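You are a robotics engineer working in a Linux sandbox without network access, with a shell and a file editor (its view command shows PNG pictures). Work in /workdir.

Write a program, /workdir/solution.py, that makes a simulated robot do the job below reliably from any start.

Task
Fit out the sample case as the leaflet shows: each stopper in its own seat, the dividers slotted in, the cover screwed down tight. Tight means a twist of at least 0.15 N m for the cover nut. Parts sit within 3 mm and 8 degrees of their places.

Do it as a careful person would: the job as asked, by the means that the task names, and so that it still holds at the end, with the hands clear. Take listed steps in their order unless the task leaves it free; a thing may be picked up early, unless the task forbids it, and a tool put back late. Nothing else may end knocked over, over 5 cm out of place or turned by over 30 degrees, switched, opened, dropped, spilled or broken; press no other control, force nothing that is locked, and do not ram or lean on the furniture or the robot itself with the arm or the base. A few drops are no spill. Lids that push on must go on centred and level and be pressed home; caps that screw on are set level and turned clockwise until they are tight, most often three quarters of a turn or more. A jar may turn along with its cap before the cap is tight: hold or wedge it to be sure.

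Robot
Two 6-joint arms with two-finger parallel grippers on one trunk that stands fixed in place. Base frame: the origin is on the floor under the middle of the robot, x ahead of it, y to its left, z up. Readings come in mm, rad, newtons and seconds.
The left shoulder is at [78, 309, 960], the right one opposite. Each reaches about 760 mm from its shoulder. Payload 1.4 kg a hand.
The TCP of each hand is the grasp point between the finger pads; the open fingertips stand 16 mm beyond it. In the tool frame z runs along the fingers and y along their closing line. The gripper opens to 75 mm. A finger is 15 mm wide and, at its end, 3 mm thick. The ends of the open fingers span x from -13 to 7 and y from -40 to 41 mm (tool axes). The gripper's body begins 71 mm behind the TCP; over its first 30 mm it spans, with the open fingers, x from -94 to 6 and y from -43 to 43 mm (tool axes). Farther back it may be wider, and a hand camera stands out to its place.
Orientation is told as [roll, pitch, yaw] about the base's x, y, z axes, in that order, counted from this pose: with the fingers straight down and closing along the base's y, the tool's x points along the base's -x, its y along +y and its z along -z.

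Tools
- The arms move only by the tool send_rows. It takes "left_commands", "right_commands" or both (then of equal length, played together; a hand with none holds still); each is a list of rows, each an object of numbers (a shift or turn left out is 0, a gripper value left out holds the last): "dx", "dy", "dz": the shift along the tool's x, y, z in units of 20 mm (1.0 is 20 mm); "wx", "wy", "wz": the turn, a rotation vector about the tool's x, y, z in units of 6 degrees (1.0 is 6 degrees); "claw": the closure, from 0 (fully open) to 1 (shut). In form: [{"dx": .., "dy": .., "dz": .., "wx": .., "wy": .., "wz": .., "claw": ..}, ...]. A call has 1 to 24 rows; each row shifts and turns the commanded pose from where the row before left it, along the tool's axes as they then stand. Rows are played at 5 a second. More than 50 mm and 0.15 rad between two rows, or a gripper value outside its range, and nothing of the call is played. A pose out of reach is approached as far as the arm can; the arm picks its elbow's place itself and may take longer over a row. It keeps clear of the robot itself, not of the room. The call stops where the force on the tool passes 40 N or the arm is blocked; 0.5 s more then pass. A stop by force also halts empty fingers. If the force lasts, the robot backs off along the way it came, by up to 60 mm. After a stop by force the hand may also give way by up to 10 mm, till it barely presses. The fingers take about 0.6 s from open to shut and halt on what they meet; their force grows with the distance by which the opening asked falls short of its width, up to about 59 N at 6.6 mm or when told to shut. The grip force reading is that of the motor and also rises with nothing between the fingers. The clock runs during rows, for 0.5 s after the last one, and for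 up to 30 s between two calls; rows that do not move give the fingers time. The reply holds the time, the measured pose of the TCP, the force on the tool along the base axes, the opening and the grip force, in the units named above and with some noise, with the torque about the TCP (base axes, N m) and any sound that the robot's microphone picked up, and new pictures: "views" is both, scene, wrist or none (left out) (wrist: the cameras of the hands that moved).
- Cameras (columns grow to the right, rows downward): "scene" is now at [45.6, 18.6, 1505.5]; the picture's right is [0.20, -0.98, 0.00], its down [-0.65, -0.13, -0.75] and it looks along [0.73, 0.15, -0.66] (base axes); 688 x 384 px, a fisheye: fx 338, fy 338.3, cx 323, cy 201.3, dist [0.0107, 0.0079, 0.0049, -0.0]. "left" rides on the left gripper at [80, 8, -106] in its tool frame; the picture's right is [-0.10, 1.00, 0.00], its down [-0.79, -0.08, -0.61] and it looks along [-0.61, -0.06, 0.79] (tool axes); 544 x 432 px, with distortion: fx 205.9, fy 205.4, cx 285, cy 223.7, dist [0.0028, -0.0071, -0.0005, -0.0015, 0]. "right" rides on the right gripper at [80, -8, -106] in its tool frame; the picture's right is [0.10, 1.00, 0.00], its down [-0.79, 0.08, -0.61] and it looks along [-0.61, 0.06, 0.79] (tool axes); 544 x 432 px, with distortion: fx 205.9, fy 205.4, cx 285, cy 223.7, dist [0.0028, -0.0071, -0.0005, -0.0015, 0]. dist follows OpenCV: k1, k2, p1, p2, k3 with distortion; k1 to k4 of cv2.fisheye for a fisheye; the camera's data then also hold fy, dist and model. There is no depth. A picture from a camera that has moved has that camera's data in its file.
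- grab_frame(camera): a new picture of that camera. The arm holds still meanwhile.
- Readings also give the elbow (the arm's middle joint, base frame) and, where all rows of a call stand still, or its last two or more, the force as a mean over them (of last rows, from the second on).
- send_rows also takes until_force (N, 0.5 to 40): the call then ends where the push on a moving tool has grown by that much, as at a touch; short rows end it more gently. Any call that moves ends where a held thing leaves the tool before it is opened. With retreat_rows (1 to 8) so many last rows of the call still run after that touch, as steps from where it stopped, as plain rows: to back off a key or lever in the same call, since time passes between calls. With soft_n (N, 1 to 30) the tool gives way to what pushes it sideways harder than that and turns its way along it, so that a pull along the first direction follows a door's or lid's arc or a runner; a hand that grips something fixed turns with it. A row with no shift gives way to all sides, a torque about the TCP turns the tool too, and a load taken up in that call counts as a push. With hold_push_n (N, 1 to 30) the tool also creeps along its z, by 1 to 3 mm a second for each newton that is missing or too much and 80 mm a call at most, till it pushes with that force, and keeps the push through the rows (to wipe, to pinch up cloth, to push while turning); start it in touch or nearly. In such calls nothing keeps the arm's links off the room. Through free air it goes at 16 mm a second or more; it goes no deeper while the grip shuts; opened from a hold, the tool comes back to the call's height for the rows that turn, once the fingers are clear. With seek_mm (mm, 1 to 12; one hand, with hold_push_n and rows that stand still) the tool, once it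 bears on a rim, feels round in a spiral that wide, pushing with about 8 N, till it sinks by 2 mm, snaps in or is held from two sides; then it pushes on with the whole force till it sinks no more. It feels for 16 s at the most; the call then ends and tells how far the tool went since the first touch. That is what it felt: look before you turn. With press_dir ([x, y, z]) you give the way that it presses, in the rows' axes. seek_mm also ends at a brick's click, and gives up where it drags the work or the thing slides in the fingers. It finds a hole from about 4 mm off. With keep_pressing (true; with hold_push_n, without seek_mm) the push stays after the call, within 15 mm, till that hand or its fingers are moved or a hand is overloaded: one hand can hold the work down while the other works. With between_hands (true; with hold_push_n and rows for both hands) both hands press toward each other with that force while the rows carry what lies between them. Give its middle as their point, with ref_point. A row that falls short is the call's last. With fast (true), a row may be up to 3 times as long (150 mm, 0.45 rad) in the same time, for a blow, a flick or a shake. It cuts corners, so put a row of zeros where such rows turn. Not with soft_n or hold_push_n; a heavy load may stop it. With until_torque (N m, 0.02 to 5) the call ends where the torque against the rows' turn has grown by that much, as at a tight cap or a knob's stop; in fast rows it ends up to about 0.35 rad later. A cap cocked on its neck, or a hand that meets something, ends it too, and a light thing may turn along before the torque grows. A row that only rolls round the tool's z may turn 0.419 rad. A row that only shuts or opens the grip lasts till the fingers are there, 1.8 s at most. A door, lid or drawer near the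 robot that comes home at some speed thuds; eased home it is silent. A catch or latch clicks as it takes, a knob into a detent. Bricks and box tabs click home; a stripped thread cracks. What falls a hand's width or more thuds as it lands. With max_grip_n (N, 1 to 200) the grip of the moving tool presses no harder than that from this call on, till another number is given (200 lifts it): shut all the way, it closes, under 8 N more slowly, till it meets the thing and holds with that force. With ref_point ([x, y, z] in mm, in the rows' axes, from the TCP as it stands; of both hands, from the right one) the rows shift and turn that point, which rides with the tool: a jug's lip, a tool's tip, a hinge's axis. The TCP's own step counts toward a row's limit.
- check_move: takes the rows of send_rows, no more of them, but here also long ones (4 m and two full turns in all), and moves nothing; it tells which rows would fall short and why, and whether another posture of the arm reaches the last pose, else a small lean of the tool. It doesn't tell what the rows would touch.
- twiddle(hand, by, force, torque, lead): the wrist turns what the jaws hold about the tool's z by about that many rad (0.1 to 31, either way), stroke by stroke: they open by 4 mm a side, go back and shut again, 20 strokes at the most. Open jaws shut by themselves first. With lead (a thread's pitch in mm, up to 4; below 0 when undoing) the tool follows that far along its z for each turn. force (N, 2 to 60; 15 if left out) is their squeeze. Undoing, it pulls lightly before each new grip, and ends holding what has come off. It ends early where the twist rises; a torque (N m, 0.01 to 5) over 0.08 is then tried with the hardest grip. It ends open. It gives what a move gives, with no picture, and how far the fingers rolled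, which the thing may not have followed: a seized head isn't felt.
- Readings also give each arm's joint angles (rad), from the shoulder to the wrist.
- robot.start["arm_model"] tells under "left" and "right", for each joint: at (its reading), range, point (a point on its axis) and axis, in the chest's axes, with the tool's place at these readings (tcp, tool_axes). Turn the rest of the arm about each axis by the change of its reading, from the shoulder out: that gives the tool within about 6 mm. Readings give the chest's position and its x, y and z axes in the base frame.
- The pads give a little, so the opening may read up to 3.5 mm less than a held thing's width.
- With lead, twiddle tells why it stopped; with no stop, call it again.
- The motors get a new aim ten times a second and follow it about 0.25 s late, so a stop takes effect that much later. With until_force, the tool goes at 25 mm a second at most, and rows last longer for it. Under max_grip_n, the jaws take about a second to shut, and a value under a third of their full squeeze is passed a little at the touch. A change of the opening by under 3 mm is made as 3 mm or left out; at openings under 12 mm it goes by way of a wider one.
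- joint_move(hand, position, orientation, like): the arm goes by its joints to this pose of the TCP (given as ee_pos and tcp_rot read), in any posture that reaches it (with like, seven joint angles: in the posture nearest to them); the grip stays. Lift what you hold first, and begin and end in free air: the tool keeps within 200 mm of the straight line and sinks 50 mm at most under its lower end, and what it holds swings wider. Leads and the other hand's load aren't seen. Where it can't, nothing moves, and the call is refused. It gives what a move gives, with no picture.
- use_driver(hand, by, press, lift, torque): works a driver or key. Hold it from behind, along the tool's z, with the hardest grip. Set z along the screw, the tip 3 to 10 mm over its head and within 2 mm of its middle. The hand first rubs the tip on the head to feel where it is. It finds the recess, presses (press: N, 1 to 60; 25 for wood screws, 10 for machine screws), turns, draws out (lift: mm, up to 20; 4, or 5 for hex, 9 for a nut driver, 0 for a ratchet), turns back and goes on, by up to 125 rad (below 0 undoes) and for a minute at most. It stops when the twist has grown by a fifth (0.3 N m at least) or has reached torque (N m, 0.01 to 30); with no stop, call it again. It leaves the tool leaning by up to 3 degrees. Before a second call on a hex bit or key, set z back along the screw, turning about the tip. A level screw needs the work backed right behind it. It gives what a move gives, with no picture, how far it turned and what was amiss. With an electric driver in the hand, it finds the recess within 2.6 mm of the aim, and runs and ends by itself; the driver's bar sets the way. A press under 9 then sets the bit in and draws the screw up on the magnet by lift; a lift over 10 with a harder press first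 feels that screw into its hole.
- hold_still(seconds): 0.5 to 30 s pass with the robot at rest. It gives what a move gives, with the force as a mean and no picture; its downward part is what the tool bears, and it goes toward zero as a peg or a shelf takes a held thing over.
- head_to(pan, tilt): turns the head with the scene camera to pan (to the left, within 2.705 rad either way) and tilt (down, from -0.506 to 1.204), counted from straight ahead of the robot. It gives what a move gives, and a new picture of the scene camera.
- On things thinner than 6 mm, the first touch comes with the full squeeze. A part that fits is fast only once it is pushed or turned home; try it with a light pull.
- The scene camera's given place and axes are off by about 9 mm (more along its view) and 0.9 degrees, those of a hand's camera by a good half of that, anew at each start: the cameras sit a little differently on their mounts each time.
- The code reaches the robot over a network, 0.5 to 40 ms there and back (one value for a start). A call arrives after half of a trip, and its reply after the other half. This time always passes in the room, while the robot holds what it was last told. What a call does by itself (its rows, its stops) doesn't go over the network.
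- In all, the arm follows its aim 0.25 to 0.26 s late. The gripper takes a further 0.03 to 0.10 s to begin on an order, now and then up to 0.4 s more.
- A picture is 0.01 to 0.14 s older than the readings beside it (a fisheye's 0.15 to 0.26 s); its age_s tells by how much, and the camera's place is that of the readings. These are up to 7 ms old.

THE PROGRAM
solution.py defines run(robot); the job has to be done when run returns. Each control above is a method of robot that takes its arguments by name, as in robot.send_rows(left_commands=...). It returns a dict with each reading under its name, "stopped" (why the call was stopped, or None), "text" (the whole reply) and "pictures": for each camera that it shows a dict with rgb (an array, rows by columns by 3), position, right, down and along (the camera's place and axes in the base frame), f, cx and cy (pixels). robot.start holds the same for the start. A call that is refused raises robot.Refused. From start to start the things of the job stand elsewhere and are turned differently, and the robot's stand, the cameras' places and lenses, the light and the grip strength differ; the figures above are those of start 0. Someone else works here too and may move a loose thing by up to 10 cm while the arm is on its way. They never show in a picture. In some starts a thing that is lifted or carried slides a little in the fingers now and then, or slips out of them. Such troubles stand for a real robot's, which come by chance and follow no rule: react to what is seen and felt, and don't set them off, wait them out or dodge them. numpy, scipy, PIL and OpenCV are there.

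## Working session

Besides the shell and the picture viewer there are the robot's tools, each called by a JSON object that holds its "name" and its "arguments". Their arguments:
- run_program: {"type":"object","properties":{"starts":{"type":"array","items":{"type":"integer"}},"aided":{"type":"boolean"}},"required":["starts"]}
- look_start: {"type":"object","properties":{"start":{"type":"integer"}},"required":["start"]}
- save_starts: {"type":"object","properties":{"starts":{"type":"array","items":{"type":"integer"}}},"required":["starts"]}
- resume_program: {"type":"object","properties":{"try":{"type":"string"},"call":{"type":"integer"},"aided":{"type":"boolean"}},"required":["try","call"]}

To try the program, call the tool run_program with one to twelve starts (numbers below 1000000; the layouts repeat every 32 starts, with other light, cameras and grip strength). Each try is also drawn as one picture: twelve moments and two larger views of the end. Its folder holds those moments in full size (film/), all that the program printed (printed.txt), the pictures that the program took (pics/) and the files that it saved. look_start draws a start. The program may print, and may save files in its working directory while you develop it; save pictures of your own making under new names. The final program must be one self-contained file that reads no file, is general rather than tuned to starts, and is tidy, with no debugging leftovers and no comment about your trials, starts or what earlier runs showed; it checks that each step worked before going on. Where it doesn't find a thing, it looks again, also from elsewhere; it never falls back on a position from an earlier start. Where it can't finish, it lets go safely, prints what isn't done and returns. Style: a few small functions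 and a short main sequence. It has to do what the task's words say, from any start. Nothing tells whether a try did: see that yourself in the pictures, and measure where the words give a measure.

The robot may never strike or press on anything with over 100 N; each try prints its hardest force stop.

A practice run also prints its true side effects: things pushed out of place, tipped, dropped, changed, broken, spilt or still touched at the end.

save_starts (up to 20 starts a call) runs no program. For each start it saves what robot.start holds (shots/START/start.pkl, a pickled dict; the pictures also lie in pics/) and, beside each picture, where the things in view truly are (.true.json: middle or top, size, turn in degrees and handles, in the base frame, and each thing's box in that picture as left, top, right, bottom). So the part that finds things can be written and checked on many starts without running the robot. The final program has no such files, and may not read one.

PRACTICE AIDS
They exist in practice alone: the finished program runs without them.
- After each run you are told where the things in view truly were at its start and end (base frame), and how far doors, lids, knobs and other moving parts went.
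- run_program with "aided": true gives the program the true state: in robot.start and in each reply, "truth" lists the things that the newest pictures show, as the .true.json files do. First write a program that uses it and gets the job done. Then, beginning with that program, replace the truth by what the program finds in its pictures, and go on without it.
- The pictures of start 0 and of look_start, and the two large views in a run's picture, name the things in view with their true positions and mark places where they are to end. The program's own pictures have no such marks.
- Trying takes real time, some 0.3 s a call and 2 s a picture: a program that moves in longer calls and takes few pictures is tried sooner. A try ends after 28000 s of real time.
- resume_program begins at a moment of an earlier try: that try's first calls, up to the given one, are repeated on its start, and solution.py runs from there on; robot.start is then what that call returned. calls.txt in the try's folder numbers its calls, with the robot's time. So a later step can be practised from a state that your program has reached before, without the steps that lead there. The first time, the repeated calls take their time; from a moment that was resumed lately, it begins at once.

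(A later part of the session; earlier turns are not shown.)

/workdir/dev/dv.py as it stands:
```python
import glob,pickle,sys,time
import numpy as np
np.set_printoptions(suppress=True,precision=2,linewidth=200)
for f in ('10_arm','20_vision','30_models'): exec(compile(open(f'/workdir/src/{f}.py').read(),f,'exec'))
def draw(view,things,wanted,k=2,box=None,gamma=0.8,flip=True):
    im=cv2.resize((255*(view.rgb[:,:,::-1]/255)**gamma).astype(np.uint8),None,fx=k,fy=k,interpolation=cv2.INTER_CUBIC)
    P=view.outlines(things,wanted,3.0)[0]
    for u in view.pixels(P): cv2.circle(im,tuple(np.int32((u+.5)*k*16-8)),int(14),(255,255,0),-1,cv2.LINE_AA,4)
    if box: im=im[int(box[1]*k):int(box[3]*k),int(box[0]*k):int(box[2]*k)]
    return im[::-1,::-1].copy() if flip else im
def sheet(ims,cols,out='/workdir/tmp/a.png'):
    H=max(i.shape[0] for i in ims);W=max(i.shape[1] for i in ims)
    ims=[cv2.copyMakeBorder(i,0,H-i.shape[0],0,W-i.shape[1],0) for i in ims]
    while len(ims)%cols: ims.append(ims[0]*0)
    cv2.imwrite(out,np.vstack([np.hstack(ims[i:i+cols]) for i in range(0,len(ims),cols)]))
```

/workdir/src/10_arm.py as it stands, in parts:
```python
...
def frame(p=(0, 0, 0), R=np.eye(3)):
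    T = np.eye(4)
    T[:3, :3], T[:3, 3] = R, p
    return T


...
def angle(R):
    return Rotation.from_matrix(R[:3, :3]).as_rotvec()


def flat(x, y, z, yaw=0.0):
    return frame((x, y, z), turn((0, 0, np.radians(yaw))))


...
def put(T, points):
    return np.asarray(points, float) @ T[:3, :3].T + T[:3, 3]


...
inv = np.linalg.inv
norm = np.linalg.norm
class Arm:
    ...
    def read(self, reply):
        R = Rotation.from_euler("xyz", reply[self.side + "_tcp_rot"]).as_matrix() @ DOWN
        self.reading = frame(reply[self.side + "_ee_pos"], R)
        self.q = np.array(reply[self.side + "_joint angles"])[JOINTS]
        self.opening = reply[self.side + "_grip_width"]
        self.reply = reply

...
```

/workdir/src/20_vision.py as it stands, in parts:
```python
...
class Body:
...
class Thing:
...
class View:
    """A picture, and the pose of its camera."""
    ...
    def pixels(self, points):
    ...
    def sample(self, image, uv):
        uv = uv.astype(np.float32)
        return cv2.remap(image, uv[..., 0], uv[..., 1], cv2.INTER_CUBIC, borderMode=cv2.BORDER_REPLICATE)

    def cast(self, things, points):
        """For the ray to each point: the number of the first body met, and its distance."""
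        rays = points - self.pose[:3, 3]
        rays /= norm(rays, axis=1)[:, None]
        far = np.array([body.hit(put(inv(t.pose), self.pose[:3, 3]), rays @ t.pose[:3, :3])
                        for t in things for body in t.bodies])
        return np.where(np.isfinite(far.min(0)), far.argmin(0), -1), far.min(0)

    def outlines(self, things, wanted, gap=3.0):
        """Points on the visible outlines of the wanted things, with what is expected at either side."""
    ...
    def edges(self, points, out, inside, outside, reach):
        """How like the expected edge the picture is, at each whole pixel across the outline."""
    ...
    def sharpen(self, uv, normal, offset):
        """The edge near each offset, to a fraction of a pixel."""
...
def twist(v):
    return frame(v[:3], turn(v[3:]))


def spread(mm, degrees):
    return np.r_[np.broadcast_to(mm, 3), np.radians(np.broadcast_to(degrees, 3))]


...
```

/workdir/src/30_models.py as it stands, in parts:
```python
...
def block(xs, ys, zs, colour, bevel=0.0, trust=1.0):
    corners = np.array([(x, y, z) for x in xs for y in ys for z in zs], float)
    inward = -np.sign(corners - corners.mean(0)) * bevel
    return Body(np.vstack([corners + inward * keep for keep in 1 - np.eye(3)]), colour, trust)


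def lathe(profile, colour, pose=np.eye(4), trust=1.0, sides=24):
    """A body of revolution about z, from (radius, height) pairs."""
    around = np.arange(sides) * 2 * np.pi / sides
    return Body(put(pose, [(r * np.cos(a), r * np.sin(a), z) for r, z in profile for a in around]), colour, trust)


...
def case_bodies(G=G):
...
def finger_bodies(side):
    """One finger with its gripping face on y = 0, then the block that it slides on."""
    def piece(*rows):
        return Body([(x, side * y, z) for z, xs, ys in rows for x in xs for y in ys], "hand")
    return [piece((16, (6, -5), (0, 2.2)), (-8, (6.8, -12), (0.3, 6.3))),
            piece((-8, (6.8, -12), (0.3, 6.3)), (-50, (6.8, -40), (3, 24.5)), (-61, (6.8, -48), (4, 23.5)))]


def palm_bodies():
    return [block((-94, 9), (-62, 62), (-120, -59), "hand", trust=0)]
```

View /workdir/tmp/a.png

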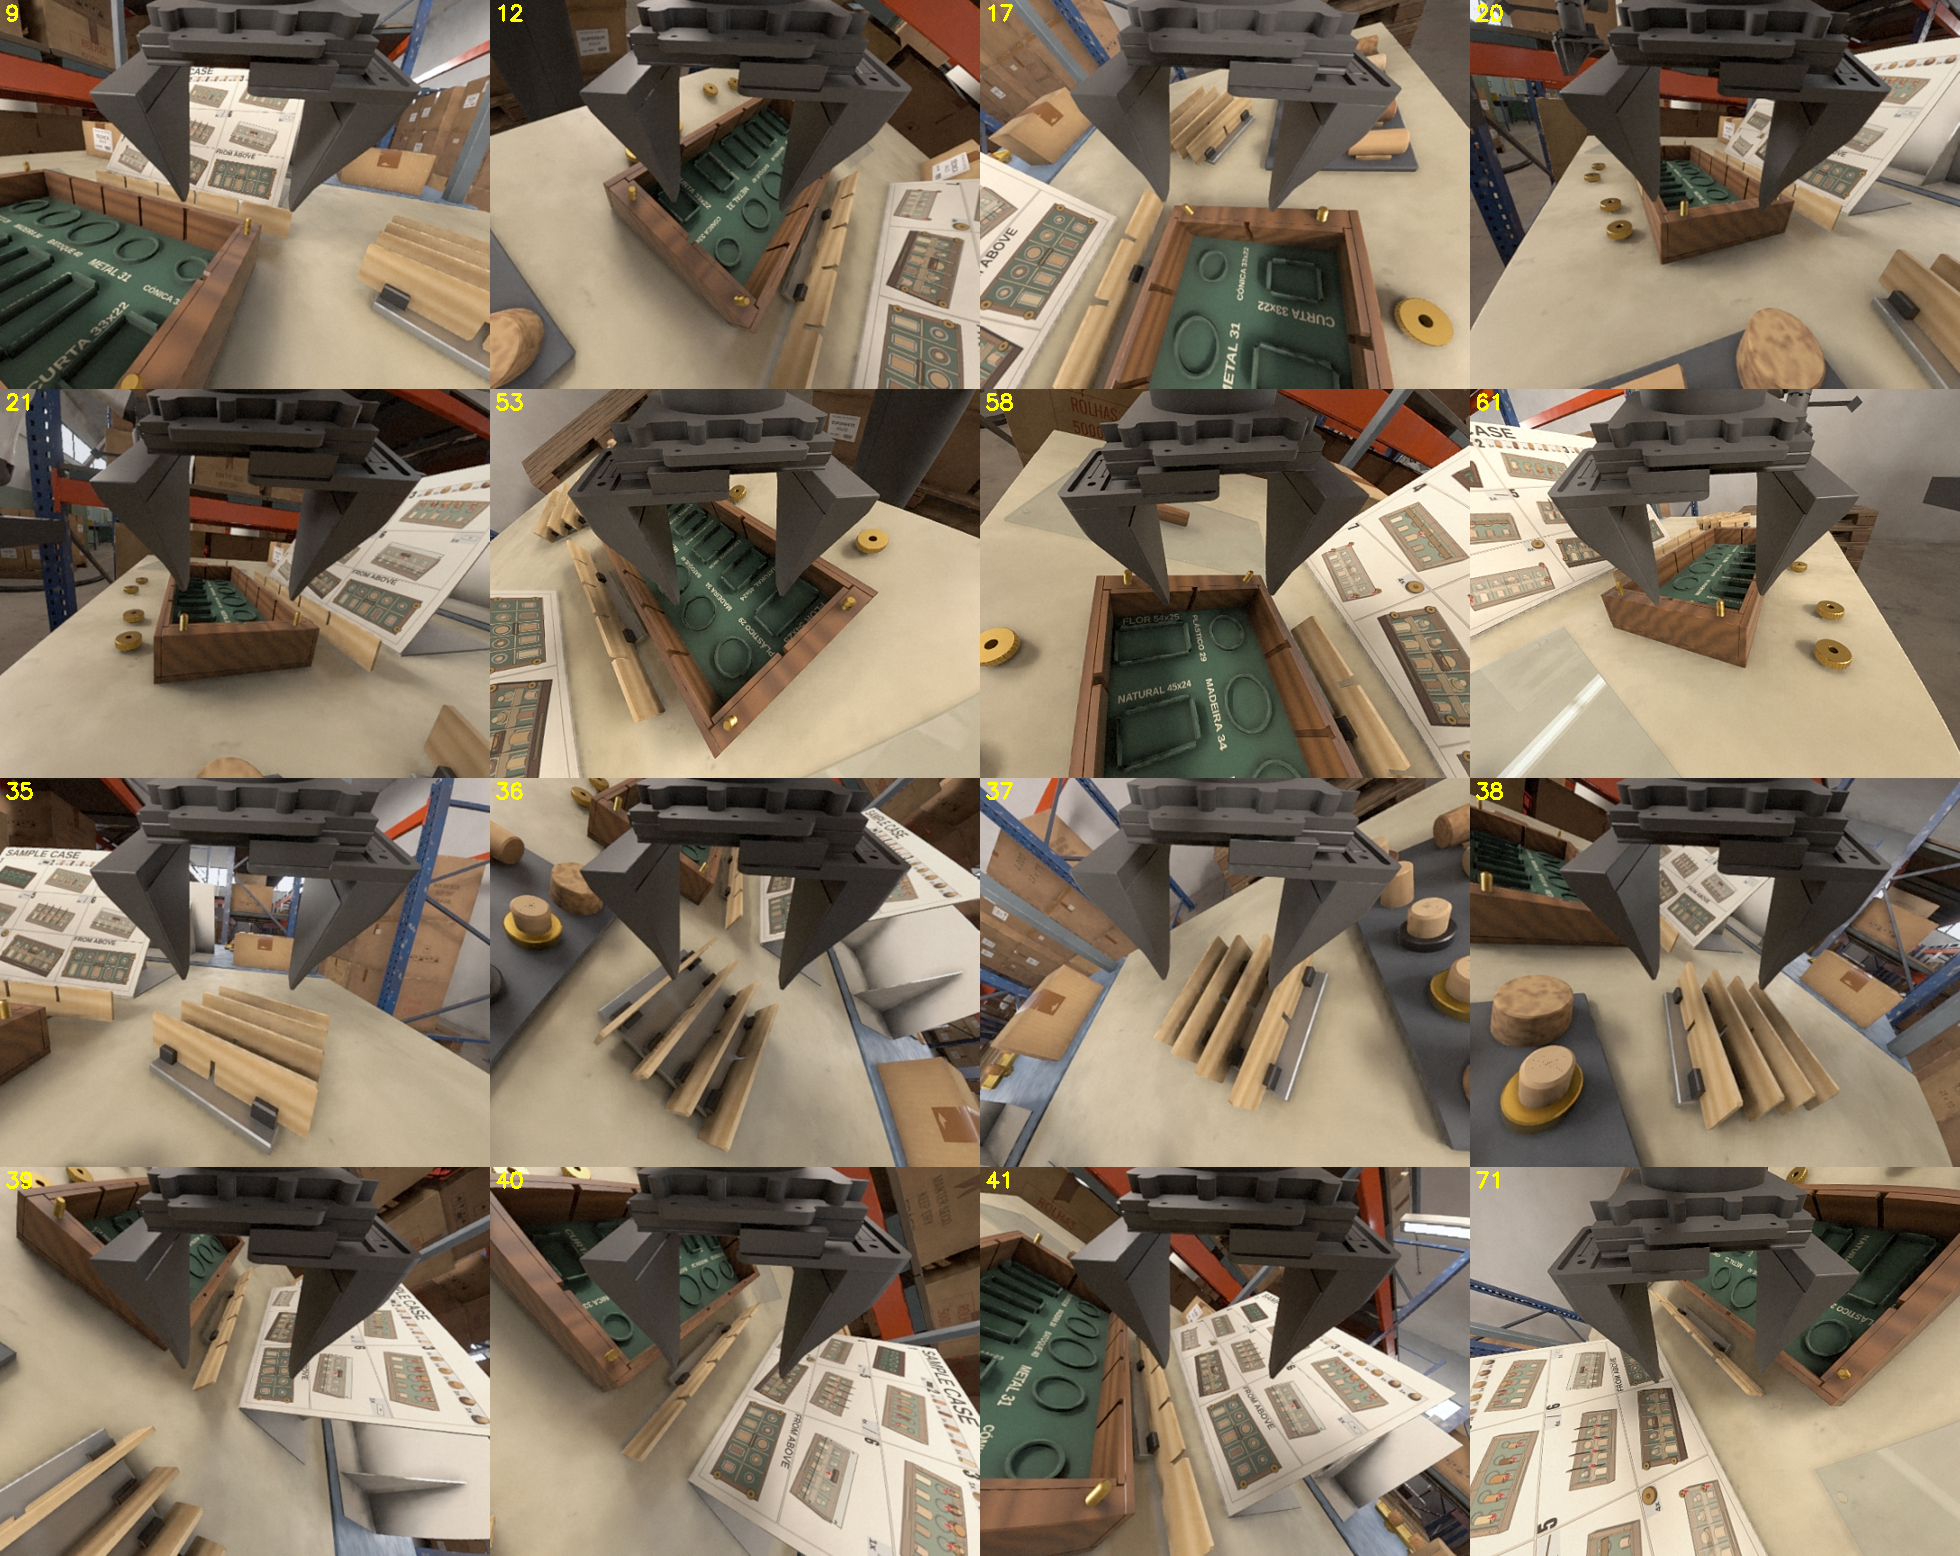

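```bash
cd /workdir; cat > dev/ba.py <<'E'
exec(open('/workdir/dev/dv.py').read())
_init=Body.__init__
def _keep(self,points,colour,trust=1.0):
    _init(self,points,colour,trust); self.points=np.array(points,float)
Body.__init__=_keep
def measure(view,things,wanted,reach=4):
    P,out,owner,trust,ins,outs=view.outlines(things,wanted,3.0)
    if len(P)<3: return None
    uv,n,score=view.edges(P,out,ins,outs,reach)
    close=score*np.exp(-(np.arange(-reach,reach+1)/(reach*0.7))**2)
    off=view.sharpen(uv,n,close.argmax(1)-reach); w=close.max(1)*trust
    pull=out*(((view.pixels(P+0.1*out)-uv)*n).sum(1)/0.1)[:,None]
    return P,pull,owner,off,w,ins,outs
def locate(thing,P):
    """body number, two vertex ids and share for each point"""
    L=put(inv(thing.pose),P); best=np.full(len(L),np.inf); res=np.zeros((len(L),4))
    for b,body in enumerate(thing.bodies):
        A,B=body.edges[:,0],body.edges[:,1]; d=B-A
        s=np.clip(np.einsum('nmk,mk->nm',L[:,None]-A,d)/(d*d).sum(1),0,1)
        dist=norm(L[:,None]-A-s[...,None]*d,axis=2); e=dist.argmin(1); dm=dist.min(1)
        ia=norm(A[:,None]-body.points,axis=2).argmin(1); ib=norm(B[:,None]-body.points,axis=2).argmin(1)
        m=dm<best-1e-6; best[m]=dm[m]
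        res[m]=np.c_[np.full(len(L),b),ia[e],ib[e],s[np.arange(len(L)),e]][m]
    return res
def shift_of(loc,b0,b1):
    d=np.zeros((len(loc),3))
    for b in np.unique(loc[:,0]).astype(int):
        m=loc[:,0]==b; D=b1[b].points-b0[b].points; s=loc[m,3:]
        d[m]=D[loc[m,1].astype(int)]*(1-s)+D[loc[m,2].astype(int)]*s
    return d
def bundle(items,G,keys,iters=6,reach=4,prior=2.0,cam=spread(20,4),verbose=True):
    """items: dicts view, things, wanted, build {thing: f(G)->bodies}, loose {thing: spread}; camera free per view unless item['cam'] given.
    loose things are shared between views when they are the same object."""
    for it in range(iters):
        shared=[]; 
        for I in items:
            for t in I.get('loose',{}):
                if t not in shared: shared.append(t)
        n=len(keys)+6*len(shared); H=np.zeros((n,n)); g=np.zeros(n); back=[]; cache={}; res=[]
        sp=np.zeros(n); sp[:len(keys)]=prior
        for I in items:
            for t,s in I.get('loose',{}).items(): k=len(keys)+6*shared.index(t); sp[k:k+6]=s
            for t,f in I['build'].items():
                if f not in cache: cache[f]=[f(G)]+[f({**G,k:G[k]+0.05}) for k in keys]
                t.bodies=cache[f][0]
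            m=measure(I['view'],I['things'],I['wanted'],reach)
            if m is None: back.append(None); continue
            P,pull,owner,off,w,_,_=m; J=np.zeros((len(P),n))
            for k,t in enumerate(I['wanted']):
                s=owner==k
                if not s.any(): continue
                if t in I['build']:
                    loc=locate(t,P[s]); bs=cache[I['build'][t]]
                    for j in range(len(keys)): J[s,j]=(shift_of(loc,bs[0],bs[j+1])@t.pose[:3,:3].T*pull[s]).sum(1)/0.05
                if t in I.get('loose',{}):
                    c=len(keys)+6*shared.index(t); R=t.pose[:3,:3]
                    J[s,c:c+6]=np.c_[pull[s]@R,np.cross(P[s]-t.place,pull[s])@R]
            C=I['view'].pose; piv=C@frame((0,0,130)); R=piv[:3,:3]; cs=I.get('cam',cam)
            Jc=-np.c_[pull@R,np.cross(P-piv[:3,3],pull)@R]*cs
            w=w/(1+(off/max(0.7,reach/2-it*0.4))**2)**2
            A=inv((Jc.T*w)@Jc+np.eye(6)); B=(Jc.T*w)@J; a=(Jc.T*w)@off
            H+=(J.T*w)@J-B.T@A@B; g+=(J.T*w)@off-B.T@A@a; back.append((A,B,a,piv,cs)); res.append(np.c_[off,w]); I['rms']=np.sqrt((w*off**2).sum()/w.sum()); I['w']=w.sum()/len(w)
        Hs=H*sp*sp[:,None]+np.eye(n); x=np.linalg.solve(Hs,g*sp)*sp; sd=np.sqrt(np.diag(inv(Hs)))*sp
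        for j,k in enumerate(keys): G[k]+=x[j]
        for j,t in enumerate(shared): t.pose=t.pose@twist(x[len(keys)+6*j:][:6])
        for I,b in zip(items,back):
            if b: A,B,a,piv,cs=b; I['view'].pose=piv@twist(A@(a-B@x)*cs)@inv(piv)@I['view'].pose
        res=np.vstack(res)
    for I in items:
        for t,f in I['build'].items(): t.bodies=f(G) if (f,0) not in cache else cache[f,0]; cache[f,0]=t.bodies
    if verbose: print('rms %.3f weight %.3f'%(np.sqrt((res[:,1]*res[:,0]**2).sum()/res[:,1].sum()),res[:,1].mean()),{k:'%.2f±%.2f'%(G[k],sd[j]) for j,k in enumerate(keys)})
def hand_of(T,w):
    h=Thing('hand',palm_bodies(),T)
    for sg in (-1,1):
        for x in finger_bodies(sg): h.bodies.append(Body(x.corners+[0,sg*w/2,0],'hand'))
    return h
TABLE_THING=Thing('table',[block((370,1000),(-590,590),(700,740),'table',trust=0)])
E
cat > tmp/c1.py <<'E'
exec(open('dev/ba.py').read())
ims=[];items=[]
for run in ('010_start0','010_start4'):
  S=pickle.load(open(f'runs/{run}/shots.pkl','rb'))
  for i,s in enumerate(S):
    if s['tag']!='case': continue
    tr=[t for t in s['truth'] if t['name']=='sample case'][0]
    case=Thing('case',case_bodies(),flat(*tr['centre'][:2],740,tr['yaw']+90))
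    v=View(s['pic']); hand=hand_of(s['T'],s['w']); C0=v.pose
    t0=time.time()
    fit(v,[TABLE_THING,case,hand],{},[case],(s['T'],spread(8,2.5),[hand]))
    d=inv(s['T'])@hand.pose
    print(run,i,tr['centre'],tr['yaw'],d[:3,3],np.degrees(angle(d)),round(case.seen),round(case.match,2),round(time.time()-t0,2))
    ims.append(draw(v,[TABLE_THING,case,hand],[case],0.9))
sheet(ims[:16],4)
E
python3 tmp/c1.py
```

```text
010_start0 6 [582.0, 12.0, 770.0] -90.0 [-1.86  5.81  4.17] [ 1.23 -1.19 -1.84] 257 0.68 0.06
010_start0 7 [582.0, 12.0, 770.0] -90.0 [-1.98  2.85  4.72] [ 1.34 -1.04 -1.68] 293 0.72 0.05
010_start0 8 [582.0, 12.0, 770.0] -90.0 [-1.9   5.19  5.64] [ 1.45 -1.05 -1.89] 294 0.74 0.05
010_start0 9 [582.0, 12.0, 770.0] -90.0 [-2.52  2.41  7.03] [ 1.24 -1.24 -1.61] 191 0.72 0.03
010_start0 10 [582.0, 12.0, 770.0] -90.0 [-0.01  8.51  0.91] [ 2.21 -1.98 -1.73] 227 0.79 0.04
010_start0 11 [582.0, 12.0, 770.0] -90.0 [-4.71  2.68  5.93] [ 0.82  0.04 -1.68] 200 0.6 0.04
010_start0 12 [582.0, 12.0, 770.0] -90.0 [-1.7   3.38  4.91] [ 1.05  0.48 -1.57] 206 0.58 0.04
010_start0 13 [582.0, 12.0, 770.0] -90.0 [-3.28  1.95  3.96] [ 0.79  0.73 -1.79] 354 0.7 0.05
010_start0 14 [582.0, 12.0, 770.0] -90.0 [-2.71  3.45  6.  ] [ 1.82  0.31 -1.97] 288 0.75 0.04
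010_start0 15 [582.0, 12.0, 770.0] -90.0 [0.34 2.99 5.3 ] [ 0.42 -1.71 -2.05] 304 0.73 0.05
010_start0 16 [582.0, 12.0, 770.0] -90.0 [-0.62  1.17  6.05] [-0.54 -1.28 -2.12] 237 0.66 0.04
010_start0 17 [582.0, 12.0, 770.0] -90.0 [-2.37  3.44  5.4 ] [-0.35 -1.58 -1.67] 219 0.7 0.03
010_start0 18 [582.0, 12.0, 770.0] -90.0 [-2.09  3.7   4.22] [ 0.47 -1.94 -1.52] 243 0.73 0.04
010_start0 19 [582.0, 12.0, 770.0] -90.0 [-1.4   2.88  5.4 ] [ 1.75 -1.07 -1.36] 199 0.62 0.04
010_start0 20 [582.0, 12.0, 770.0] -90.0 [0.94 5.45 2.99] [ 1.71 -0.15 -1.65] 142 0.73 0.03
010_start0 21 [582.0, 12.0, 770.0] -90.0 [-2.92  3.19  6.52] [ 0.66 -0.08 -1.8 ] 184 0.75 0.03
010_start0 47 [582.0, 12.0, 770.0] -90.0 [-3.06  2.54  2.63] [-3.82  1.16  2.92] 278 0.77 0.04
010_start0 48 [582.0, 12.0, 770.0] -90.0 [-2.44  5.15  4.73] [-3.79  1.02  2.93] 296 0.67 0.05
010_start0 49 [582.0, 12.0, 770.0] -90.0 [-4.97  4.55  0.04] [-2.45  1.55  2.75] 287 0.5 0.04
010_start0 50 [582.0, 12.0, 770.0] -90.0 [-1.78  5.92  0.98] [-3.31  1.58  2.94] 204 0.59 0.03
010_start0 51 [582.0, 12.0, 770.0] -90.0 [-1.9   1.21 -1.4 ] [-3.88 -1.29  3.52] 246 0.74 0.05
010_start0 52 [582.0, 12.0, 770.0] -90.0 [-6.48  5.8   1.03] [0.72 3.25 2.83] 218 0.7 0.04
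010_start0 53 [582.0, 12.0, 770.0] -90.0 [-4.13  4.3   3.54] [1.33 2.4  2.42] 275 0.65 0.05
010_start0 54 [582.0, 12.0, 770.0] -90.0 [-6.23  5.81  3.19] [1.67 3.39 3.21] 351 0.66 0.05
010_start0 55 [582.0, 12.0, 770.0] -90.0 [-3.39  6.95  3.66] [-0.97  4.13  3.1 ] 280 0.56 0.04
010_start0 56 [582.0, 12.0, 770.0] -90.0 [-5.79  9.24  6.23] [-3.55 -2.39  3.06] 301 0.68 0.05
010_start0 57 [582.0, 12.0, 770.0] -90.0 [-5.41  4.49  2.9 ] [-3.75 -2.82  2.3 ] 234 0.63 0.04
010_start0 58 [582.0, 12.0, 770.0] -90.0 [-6.87  7.89  7.81] [-1.76 -3.8   2.3 ] 232 0.64 0.04
010_start0 59 [582.0, 12.0, 770.0] -90.0 [-4.5   6.74  3.24] [-3.85 -1.93  2.53] 252 0.76 0.04
010_start0 60 [582.0, 12.0, 770.0] -90.0 [-4.19  3.58  2.33] [-4.14  1.29  2.89] 239 0.59 0.04
010_start0 61 [582.0, 12.0, 770.0] -90.0 [0.88 0.7  2.93] [-2.37  3.08  1.74] 155 0.71 0.04
010_start0 62 [582.0, 12.0, 770.0] -90.0 [-1.48  4.34  7.23] [-1.22  3.    1.98] 200 0.65 0.04
010_start4 6 [562.0, 15.0, 770.0] -91.0 [13.78 -2.64 -3.93] [-0.65  0.85  0.06] 234 0.88 0.05
010_start4 7 [562.0, 15.0, 770.0] -91.0 [14.68 -7.05 -2.94] [-0.38  1.13  0.13] 265 0.78 0.05
010_start4 8 [562.0, 15.0, 770.0] -91.0 [14.56 -4.5  -3.02] [-0.37  1.14 -0.22] 297 0.83 0.05
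010_start4 9 [562.0, 15.0, 770.0] -91.0 [15.09 -6.97 -1.36] [-0.16  0.84  0.17] 200 0.74 0.04
010_start4 10 [562.0, 15.0, 770.0] -91.0 [14.75 -2.85 -6.11] [ 1.49  1.11 -0.42] 215 0.76 0.04
010_start4 11 [562.0, 15.0, 770.0] -91.0 [11.98  2.66  0.35] [-0.87 -1.18 -0.01] 180 0.87 0.04
010_start4 12 [562.0, 15.0, 770.0] -91.0 [14.8   3.89  1.  ] [-0.83 -1.85  0.21] 180 0.77 0.04
010_start4 13 [562.0, 15.0, 770.0] -91.0 [12.61  3.74 -0.61] [-0.75 -0.94 -0.02] 358 0.86 0.05
010_start4 14 [562.0, 15.0, 770.0] -91.0 [15.47  0.32  0.22] [-0.48  0.18 -0.21] 270 0.8 0.04
010_start4 15 [562.0, 15.0, 770.0] -91.0 [10.72 -7.71 -2.66] [ 1.43  0.83 -0.12] 320 0.71 0.05
010_start4 16 [562.0, 15.0, 770.0] -91.0 [ 2.47 -7.63 -0.24] [ 0.81  0.34 -0.21] 238 0.85 0.04
010_start4 17 [562.0, 15.0, 770.0] -91.0 [ 4.07 -4.88 -2.38] [1.32 0.59 0.29] 222 0.88 0.03
010_start4 18 [562.0, 15.0, 770.0] -91.0 [ 8.55 -6.35 -5.14] [0.56 1.22 0.51] 236 0.89 0.04
010_start4 19 [562.0, 15.0, 770.0] -91.0 [14.72 -5.36 -2.55] [-0.36  1.23  0.48] 160 0.72 0.04
010_start4 20 [562.0, 15.0, 770.0] -91.0 [16.61  1.91 -6.61] [-0.68 -0.19  0.75] 128 0.74 0.03
010_start4 21 [562.0, 15.0, 770.0] -91.0 [12.19 -1.33 -5.23] [-0.86 -0.71  0.68] 164 0.74 0.03
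010_start4 47 [562.0, 15.0, 770.0] -91.0 [ 2.71  2.77 -5.93] [ 0.53  0.52 -3.78] 263 0.84 0.04
010_start4 48 [562.0, 15.0, 770.0] -91.0 [ 3.27  3.85 -4.52] [ 0.44  0.78 -3.73] 320 0.73 0.05
010_start4 49 [562.0, 15.0, 770.0] -91.0 [ 4.14  4.43 -4.26] [ 0.45  0.53 -3.4 ] 285 0.72 0.04
010_start4 50 [562.0, 15.0, 770.0] -91.0 [ 2.36  7.59 -4.66] [ 1.34  2.13 -4.09] 211 0.77 0.04
010_start4 51 [562.0, 15.0, 770.0] -91.0 [ 3.46  0.72 -5.57] [-0.78  0.48 -3.44] 255 0.72 0.05
010_start4 52 [562.0, 15.0, 770.0] -91.0 [ 2.03 -3.28 -2.63] [ 0.43 -0.26 -3.79] 218 0.83 0.04
010_start4 53 [562.0, 15.0, 770.0] -91.0 [ 2.4  -5.37 -2.48] [ 0.34 -0.48 -3.88] 231 0.82 0.04
010_start4 54 [562.0, 15.0, 770.0] -91.0 [ 1.47 -4.95 -2.65] [ 0.58 -0.39 -3.65] 343 0.77 0.05
010_start4 55 [562.0, 15.0, 770.0] -91.0 [ 5.43 -2.16 -0.95] [-0.17  0.33 -3.58] 280 0.83 0.04
010_start4 56 [562.0, 15.0, 770.0] -91.0 [-2.52  8.09 -4.13] [-0.7   0.53 -3.65] 294 0.75 0.05
010_start4 57 [562.0, 15.0, 770.0] -91.0 [-5.85  4.84 -3.77] [-1.11  0.37 -3.8 ] 221 0.87 0.04
010_start4 58 [562.0, 15.0, 770.0] -91.0 [-7.53  2.78 -4.02] [-0.8   0.39 -4.12] 230 0.77 0.04
010_start4 59 [562.0, 15.0, 770.0] -91.0 [-2.37  5.63 -5.31] [ 0.03  0.75 -4.06] 267 0.83 0.04
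010_start4 60 [562.0, 15.0, 770.0] -91.0 [ 3.97  3.73 -4.37] [-0.04  0.63 -4.06] 231 0.69 0.04
010_start4 61 [562.0, 15.0, 770.0] -91.0 [ 5.69  2.19 -6.99] [ 0.99 -0.26 -4.05] 156 0.76 0.04
010_start4 62 [562.0, 15.0, 770.0] -91.0 [ 2.99  0.74 -7.42] [ 0.52 -0.62 -4.37] 198 0.74 0.04
```

View /workdir/tmp/a.png

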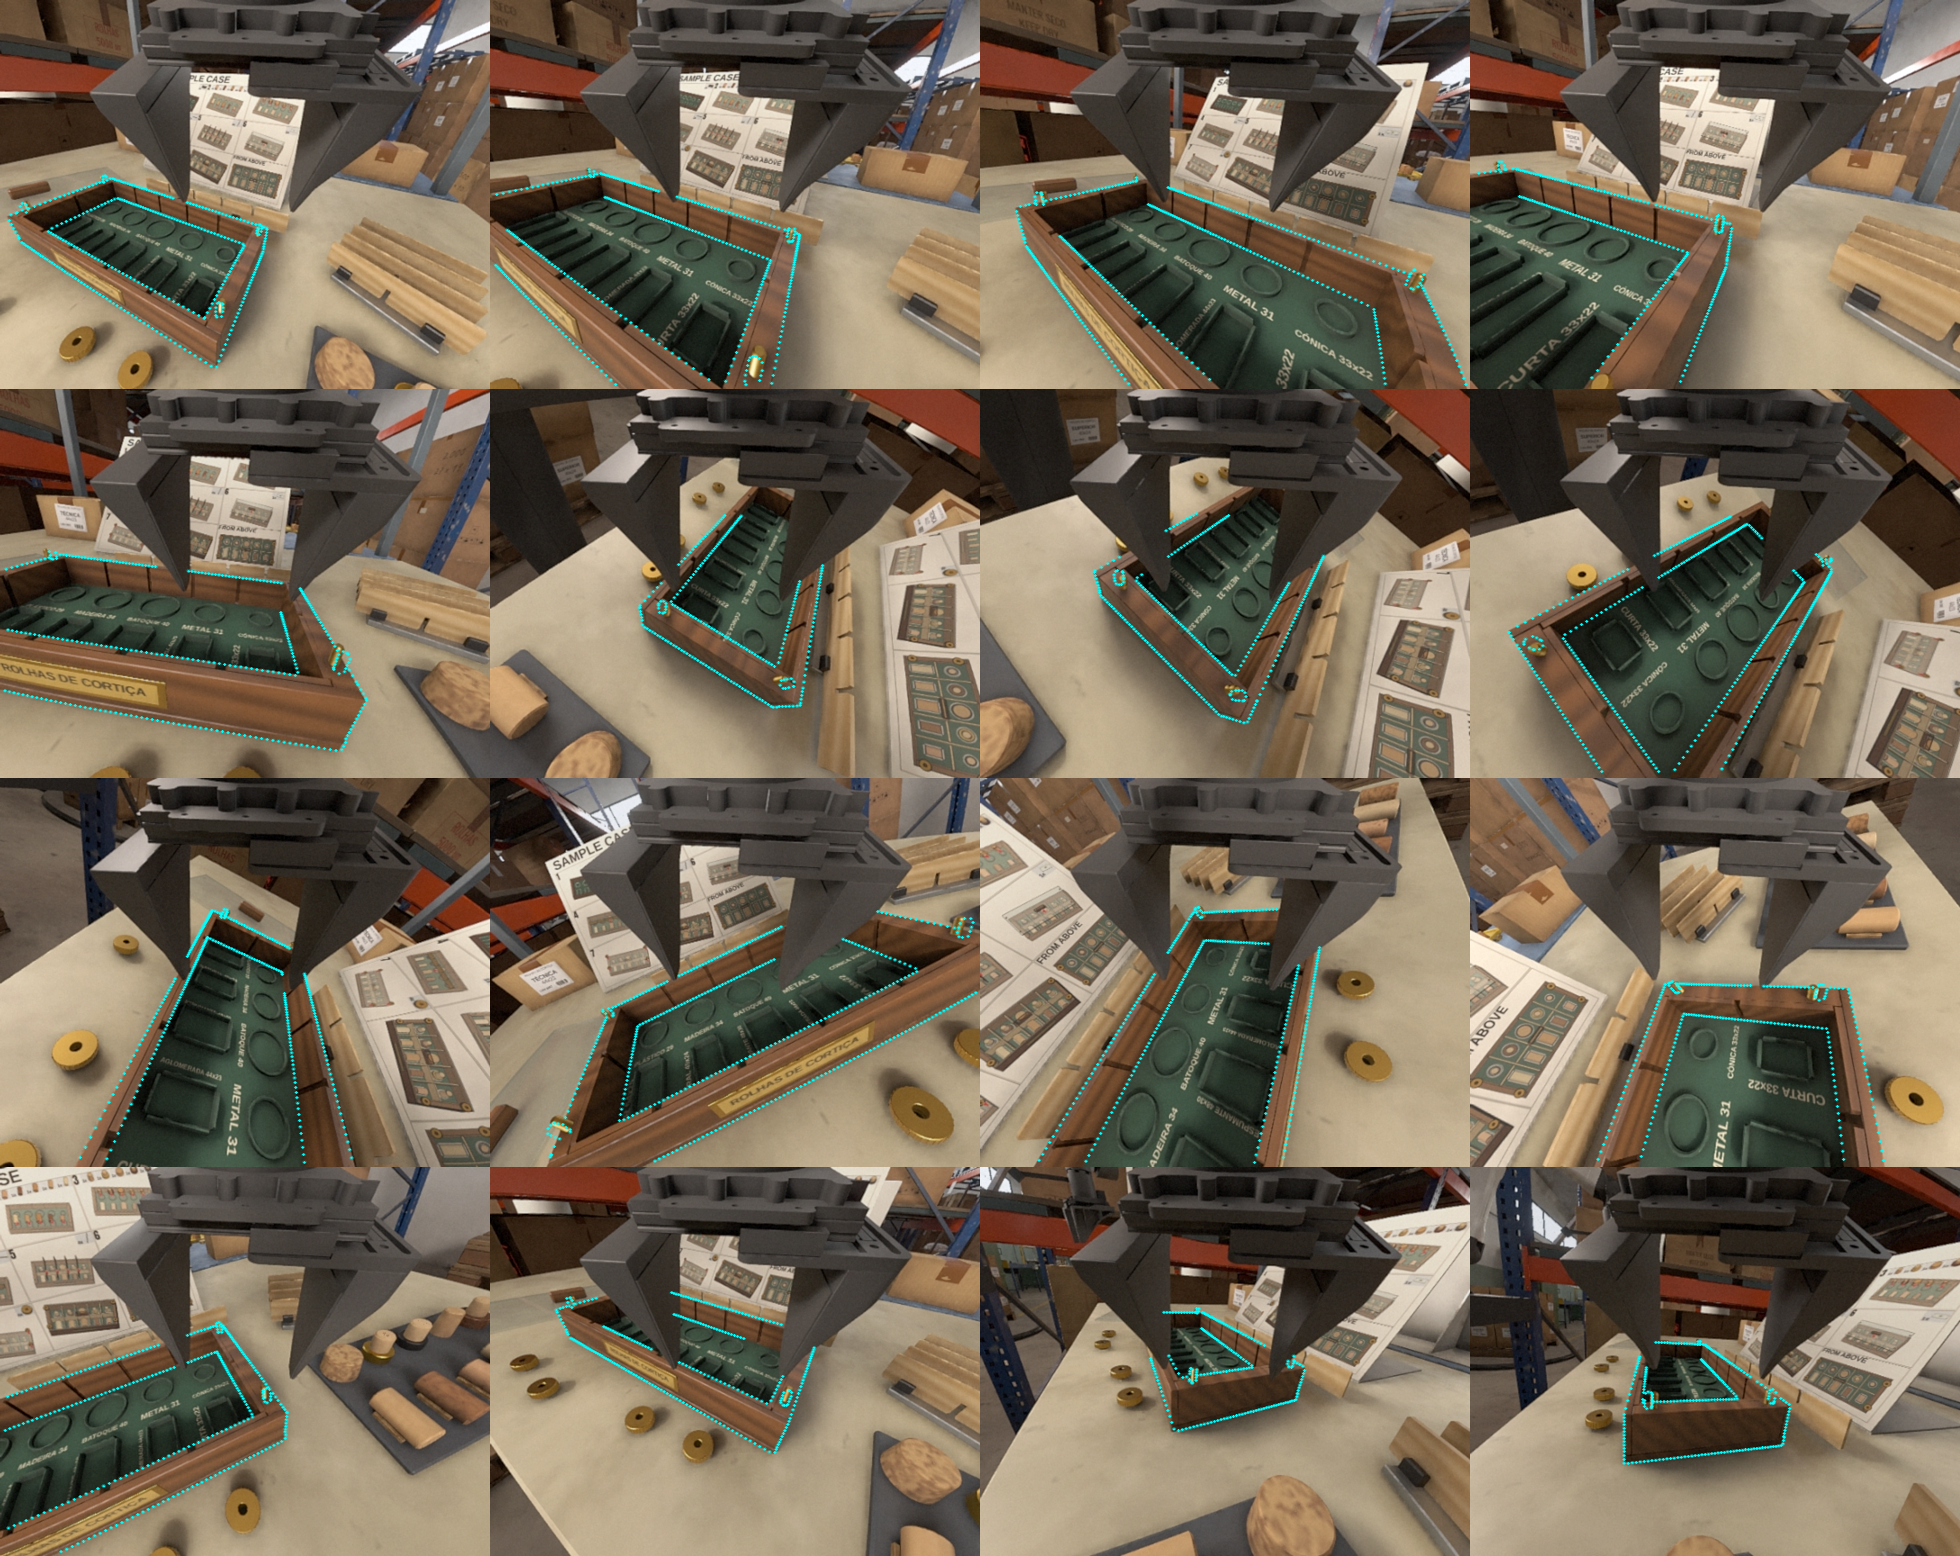

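```bash
cd /workdir; cat > tmp/c2.py <<'E'
exec(open('dev/ba.py').read())
G=dict(top=47.0, floor=10.0, inx=68.0, iny=148.0, outx=78.0, outy=166.0, bevel=1.0, sx=60.0, sy=157.0,sr=3.0,stop=60.,lin=47.)
def cb(G):
    top, floor, inx, iny, ox, oy = (G[k] for k in ("top", "floor", "inx", "iny", "outx", "outy"))
    bodies = [block((-ox, ox), (-oy, oy), (0, floor - 0.1), "wood", 0.3,trust=0.3), block((-inx, inx), (-iny, iny), (1, floor), "felt", 0.01,trust=0)]
    for s in (-1, 1):
        bodies += [block((s * (inx+3), s * ox), (-oy, oy), (floor - 2, top), "wood", G["bevel"]),
                   block((-ox, ox), (s * (iny+3), s * oy), (floor - 2, top), "wood", G["bevel"]),
                   block((s * inx, s * (inx+4)), (-iny, iny), (floor - 0.3, G['lin']), "wood", 0.3),
                   block((-inx, inx), (s * iny, s * (iny+4)), (floor - 0.3, G['lin']), "wood", 0.3)]
        bodies += [lathe([(G['sr'], top), (G['sr'], G['stop']-1), (G['sr']-1, G['stop'])], "brass", flat(s * G["sx"], t * G["sy"], 0), 0.5, 12) for t in (-1, 1)]
    return bodies
items=[]
for run in ('010_start0','010_start4'):
  S=pickle.load(open(f'runs/{run}/shots.pkl','rb'))
  for i,s in enumerate(S):
    if s['tag']!='case': continue
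    tr=[t for t in s['truth'] if t['name']=='sample case'][0]
    case=Thing('case',cb(G),flat(*tr['centre'][:2],740,tr['yaw']+90))
    v=View(s['pic']); hand=hand_of(s['T'],s['w'])
    fit(v,[TABLE_THING,case,hand],{},[case],(s['T'],spread(8,2.5),[hand]))
    items.append(dict(view=v,things=[TABLE_THING,case,hand],wanted=[case],build={case:cb},run=run,i=i,s=s,case=case))
keys=['top','floor','inx','iny','outx','sx','sy','sr','stop','lin']
bundle(items,G,keys,6,6); bundle(items,G,keys,5,4);bundle(items,G,keys,5,3)
pickle.dump([(I['run'],I['i'],I['view'].pose,I['case'].pose) for I in items],open('tmp/casecams.pkl','wb'))
print(np.array([I['rms'] for I in items]),np.array([I['w'] for I in items]))
E
time python3 tmp/c2.py
```

```text
rms 0.264 weight 0.402 {'top': '45.20±0.14', 'floor': '7.65±0.16', 'inx': '67.89±0.07', 'iny': '147.86±0.05', 'outx': '77.94±0.07', 'sx': '55.30±0.10', 'sy': '158.05±0.08', 'sr': '2.28±0.06', 'stop': '59.25±0.23', 'lin': '45.59±0.13'}
rms 0.205 weight 0.368 {'top': '45.18±0.15', 'floor': '7.57±0.17', 'inx': '67.93±0.08', 'iny': '147.86±0.06', 'outx': '77.97±0.07', 'sx': '55.10±0.11', 'sy': '158.09±0.09', 'sr': '2.34±0.07', 'stop': '59.39±0.23', 'lin': '45.59±0.13'}
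rms 0.200 weight 0.359 {'top': '45.17±0.15', 'floor': '7.53±0.17', 'inx': '67.95±0.08', 'iny': '147.87±0.06', 'outx': '77.98±0.07', 'sx': '55.03±0.11', 'sy': '158.09±0.09', 'sr': '2.32±0.07', 'stop': '59.39±0.23', 'lin': '45.60±0.14'}
[0.18 0.2  0.17 0.18 0.19 0.25 0.26 0.22 0.24 0.18 0.24 0.2  0.18 0.21 0.21 0.22 0.2  0.19 0.18 0.22 0.19 0.2  0.19 0.2  0.19 0.16 0.31 0.19 0.17 0.19 0.23 0.24 0.18 0.19 0.17 0.22 0.19 0.19 0.21
 0.21 0.18 0.17 0.17 0.2  0.18 0.2  0.21 0.18 0.21 0.22 0.21 0.23 0.22 0.18 0.21 0.18 0.19 0.18 0.21 0.19 0.18 0.22 0.27 0.23] [0.31 0.31 0.37 0.33 0.38 0.23 0.2  0.38 0.42 0.37 0.34 0.41 0.35 0.26 0.32 0.34 0.34 0.37 0.35 0.32 0.41 0.33 0.42 0.41 0.4  0.39 0.25 0.45 0.42 0.33 0.33 0.34 0.41 0.32 0.41 0.34 0.38 0.4  0.35
 0.45 0.53 0.41 0.45 0.51 0.42 0.29 0.34 0.42 0.32 0.3  0.3  0.27 0.32 0.36 0.31 0.43 0.42 0.33 0.37 0.41 0.36 0.26 0.26 0.33]
real	0m33.828s
user	0m37.972s
sys	0m0.590s
```

```bash
cd /workdir; cat > tmp/c3.py <<'E'
exec(open('dev/ba.py').read())
G.update(top=45.3,floor=7.7,sx=55,bevel=0.5)
C=pickle.load(open('tmp/casecams.pkl','rb')); SS={r:pickle.load(open(f'runs/{r}/shots.pkl','rb')) for r in ('010_start0','010_start4')}
V=[]
for run,i,cam,cp in C:
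    s=SS[run][i]; v0=View(s['pic']); hand=hand_of(cam@inv(v0.pose)@s['T'],s['w'])
    V.append((run,View(s['pic'],cam),Thing('c',case_bodies(G)[:4],cp),hand))
V=[(r,v,Thing('c',[b for b in case_bodies(G) if b.colour!=NAMES.index('brass')],c.pose),h) for r,v,c,h in V]
def ortho(P,n,runs,power=4):
    acc=0;ws=0
    for run,v,c,h in V:
        if run not in runs: continue
        W=put(c.pose,P); uv=v.pixels(W); im=v.sample(v.rgb,uv)
        Ws=W[::4,::4].reshape(-1,3); d=v.cast([c,h],Ws)[1]; r=Ws-v.pose[:3,3]; dist=norm(r,axis=1)
        ok=(d>dist-3)&(put(inv(v.pose),Ws)[:,2]>20); cos=np.maximum(-(r@(c.pose[:3,:3]@n))/dist,0)
        w=(ok*(cos/dist*100)**power).reshape(W[::4,::4].shape[:2]).astype(np.float32)
        w=cv2.resize(cv2.erode(w,np.ones((3,3))),P.shape[1::-1])*np.all((uv>2)&(uv<[541,429]),-1)
        acc=acc+im*w[...,None]; ws=ws+w
    return acc/(ws[...,None]+1e-12)
def show(im,g=0.6): return (255*(np.clip(im[:,:,::-1],0,255)/255)**g).astype(np.uint8)
if __name__=='__main__':
  k=5
  X,Y=np.meshgrid(np.arange(80,-80,-1/k),np.arange(170,-170,-1/k),indexing='ij')
  ims=[show(ortho(np.stack([X,Y,0*X+z],-1),[0,0,1],[r],2)*1.5) for z,r in ((7.7,'010_start4'),(12,'010_start0'))]
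  sheet(ims,1)
E
time python3 tmp/c3.py
```

```text
real	0m18.110s
user	0m31.908s
sys	0m0.870s
```

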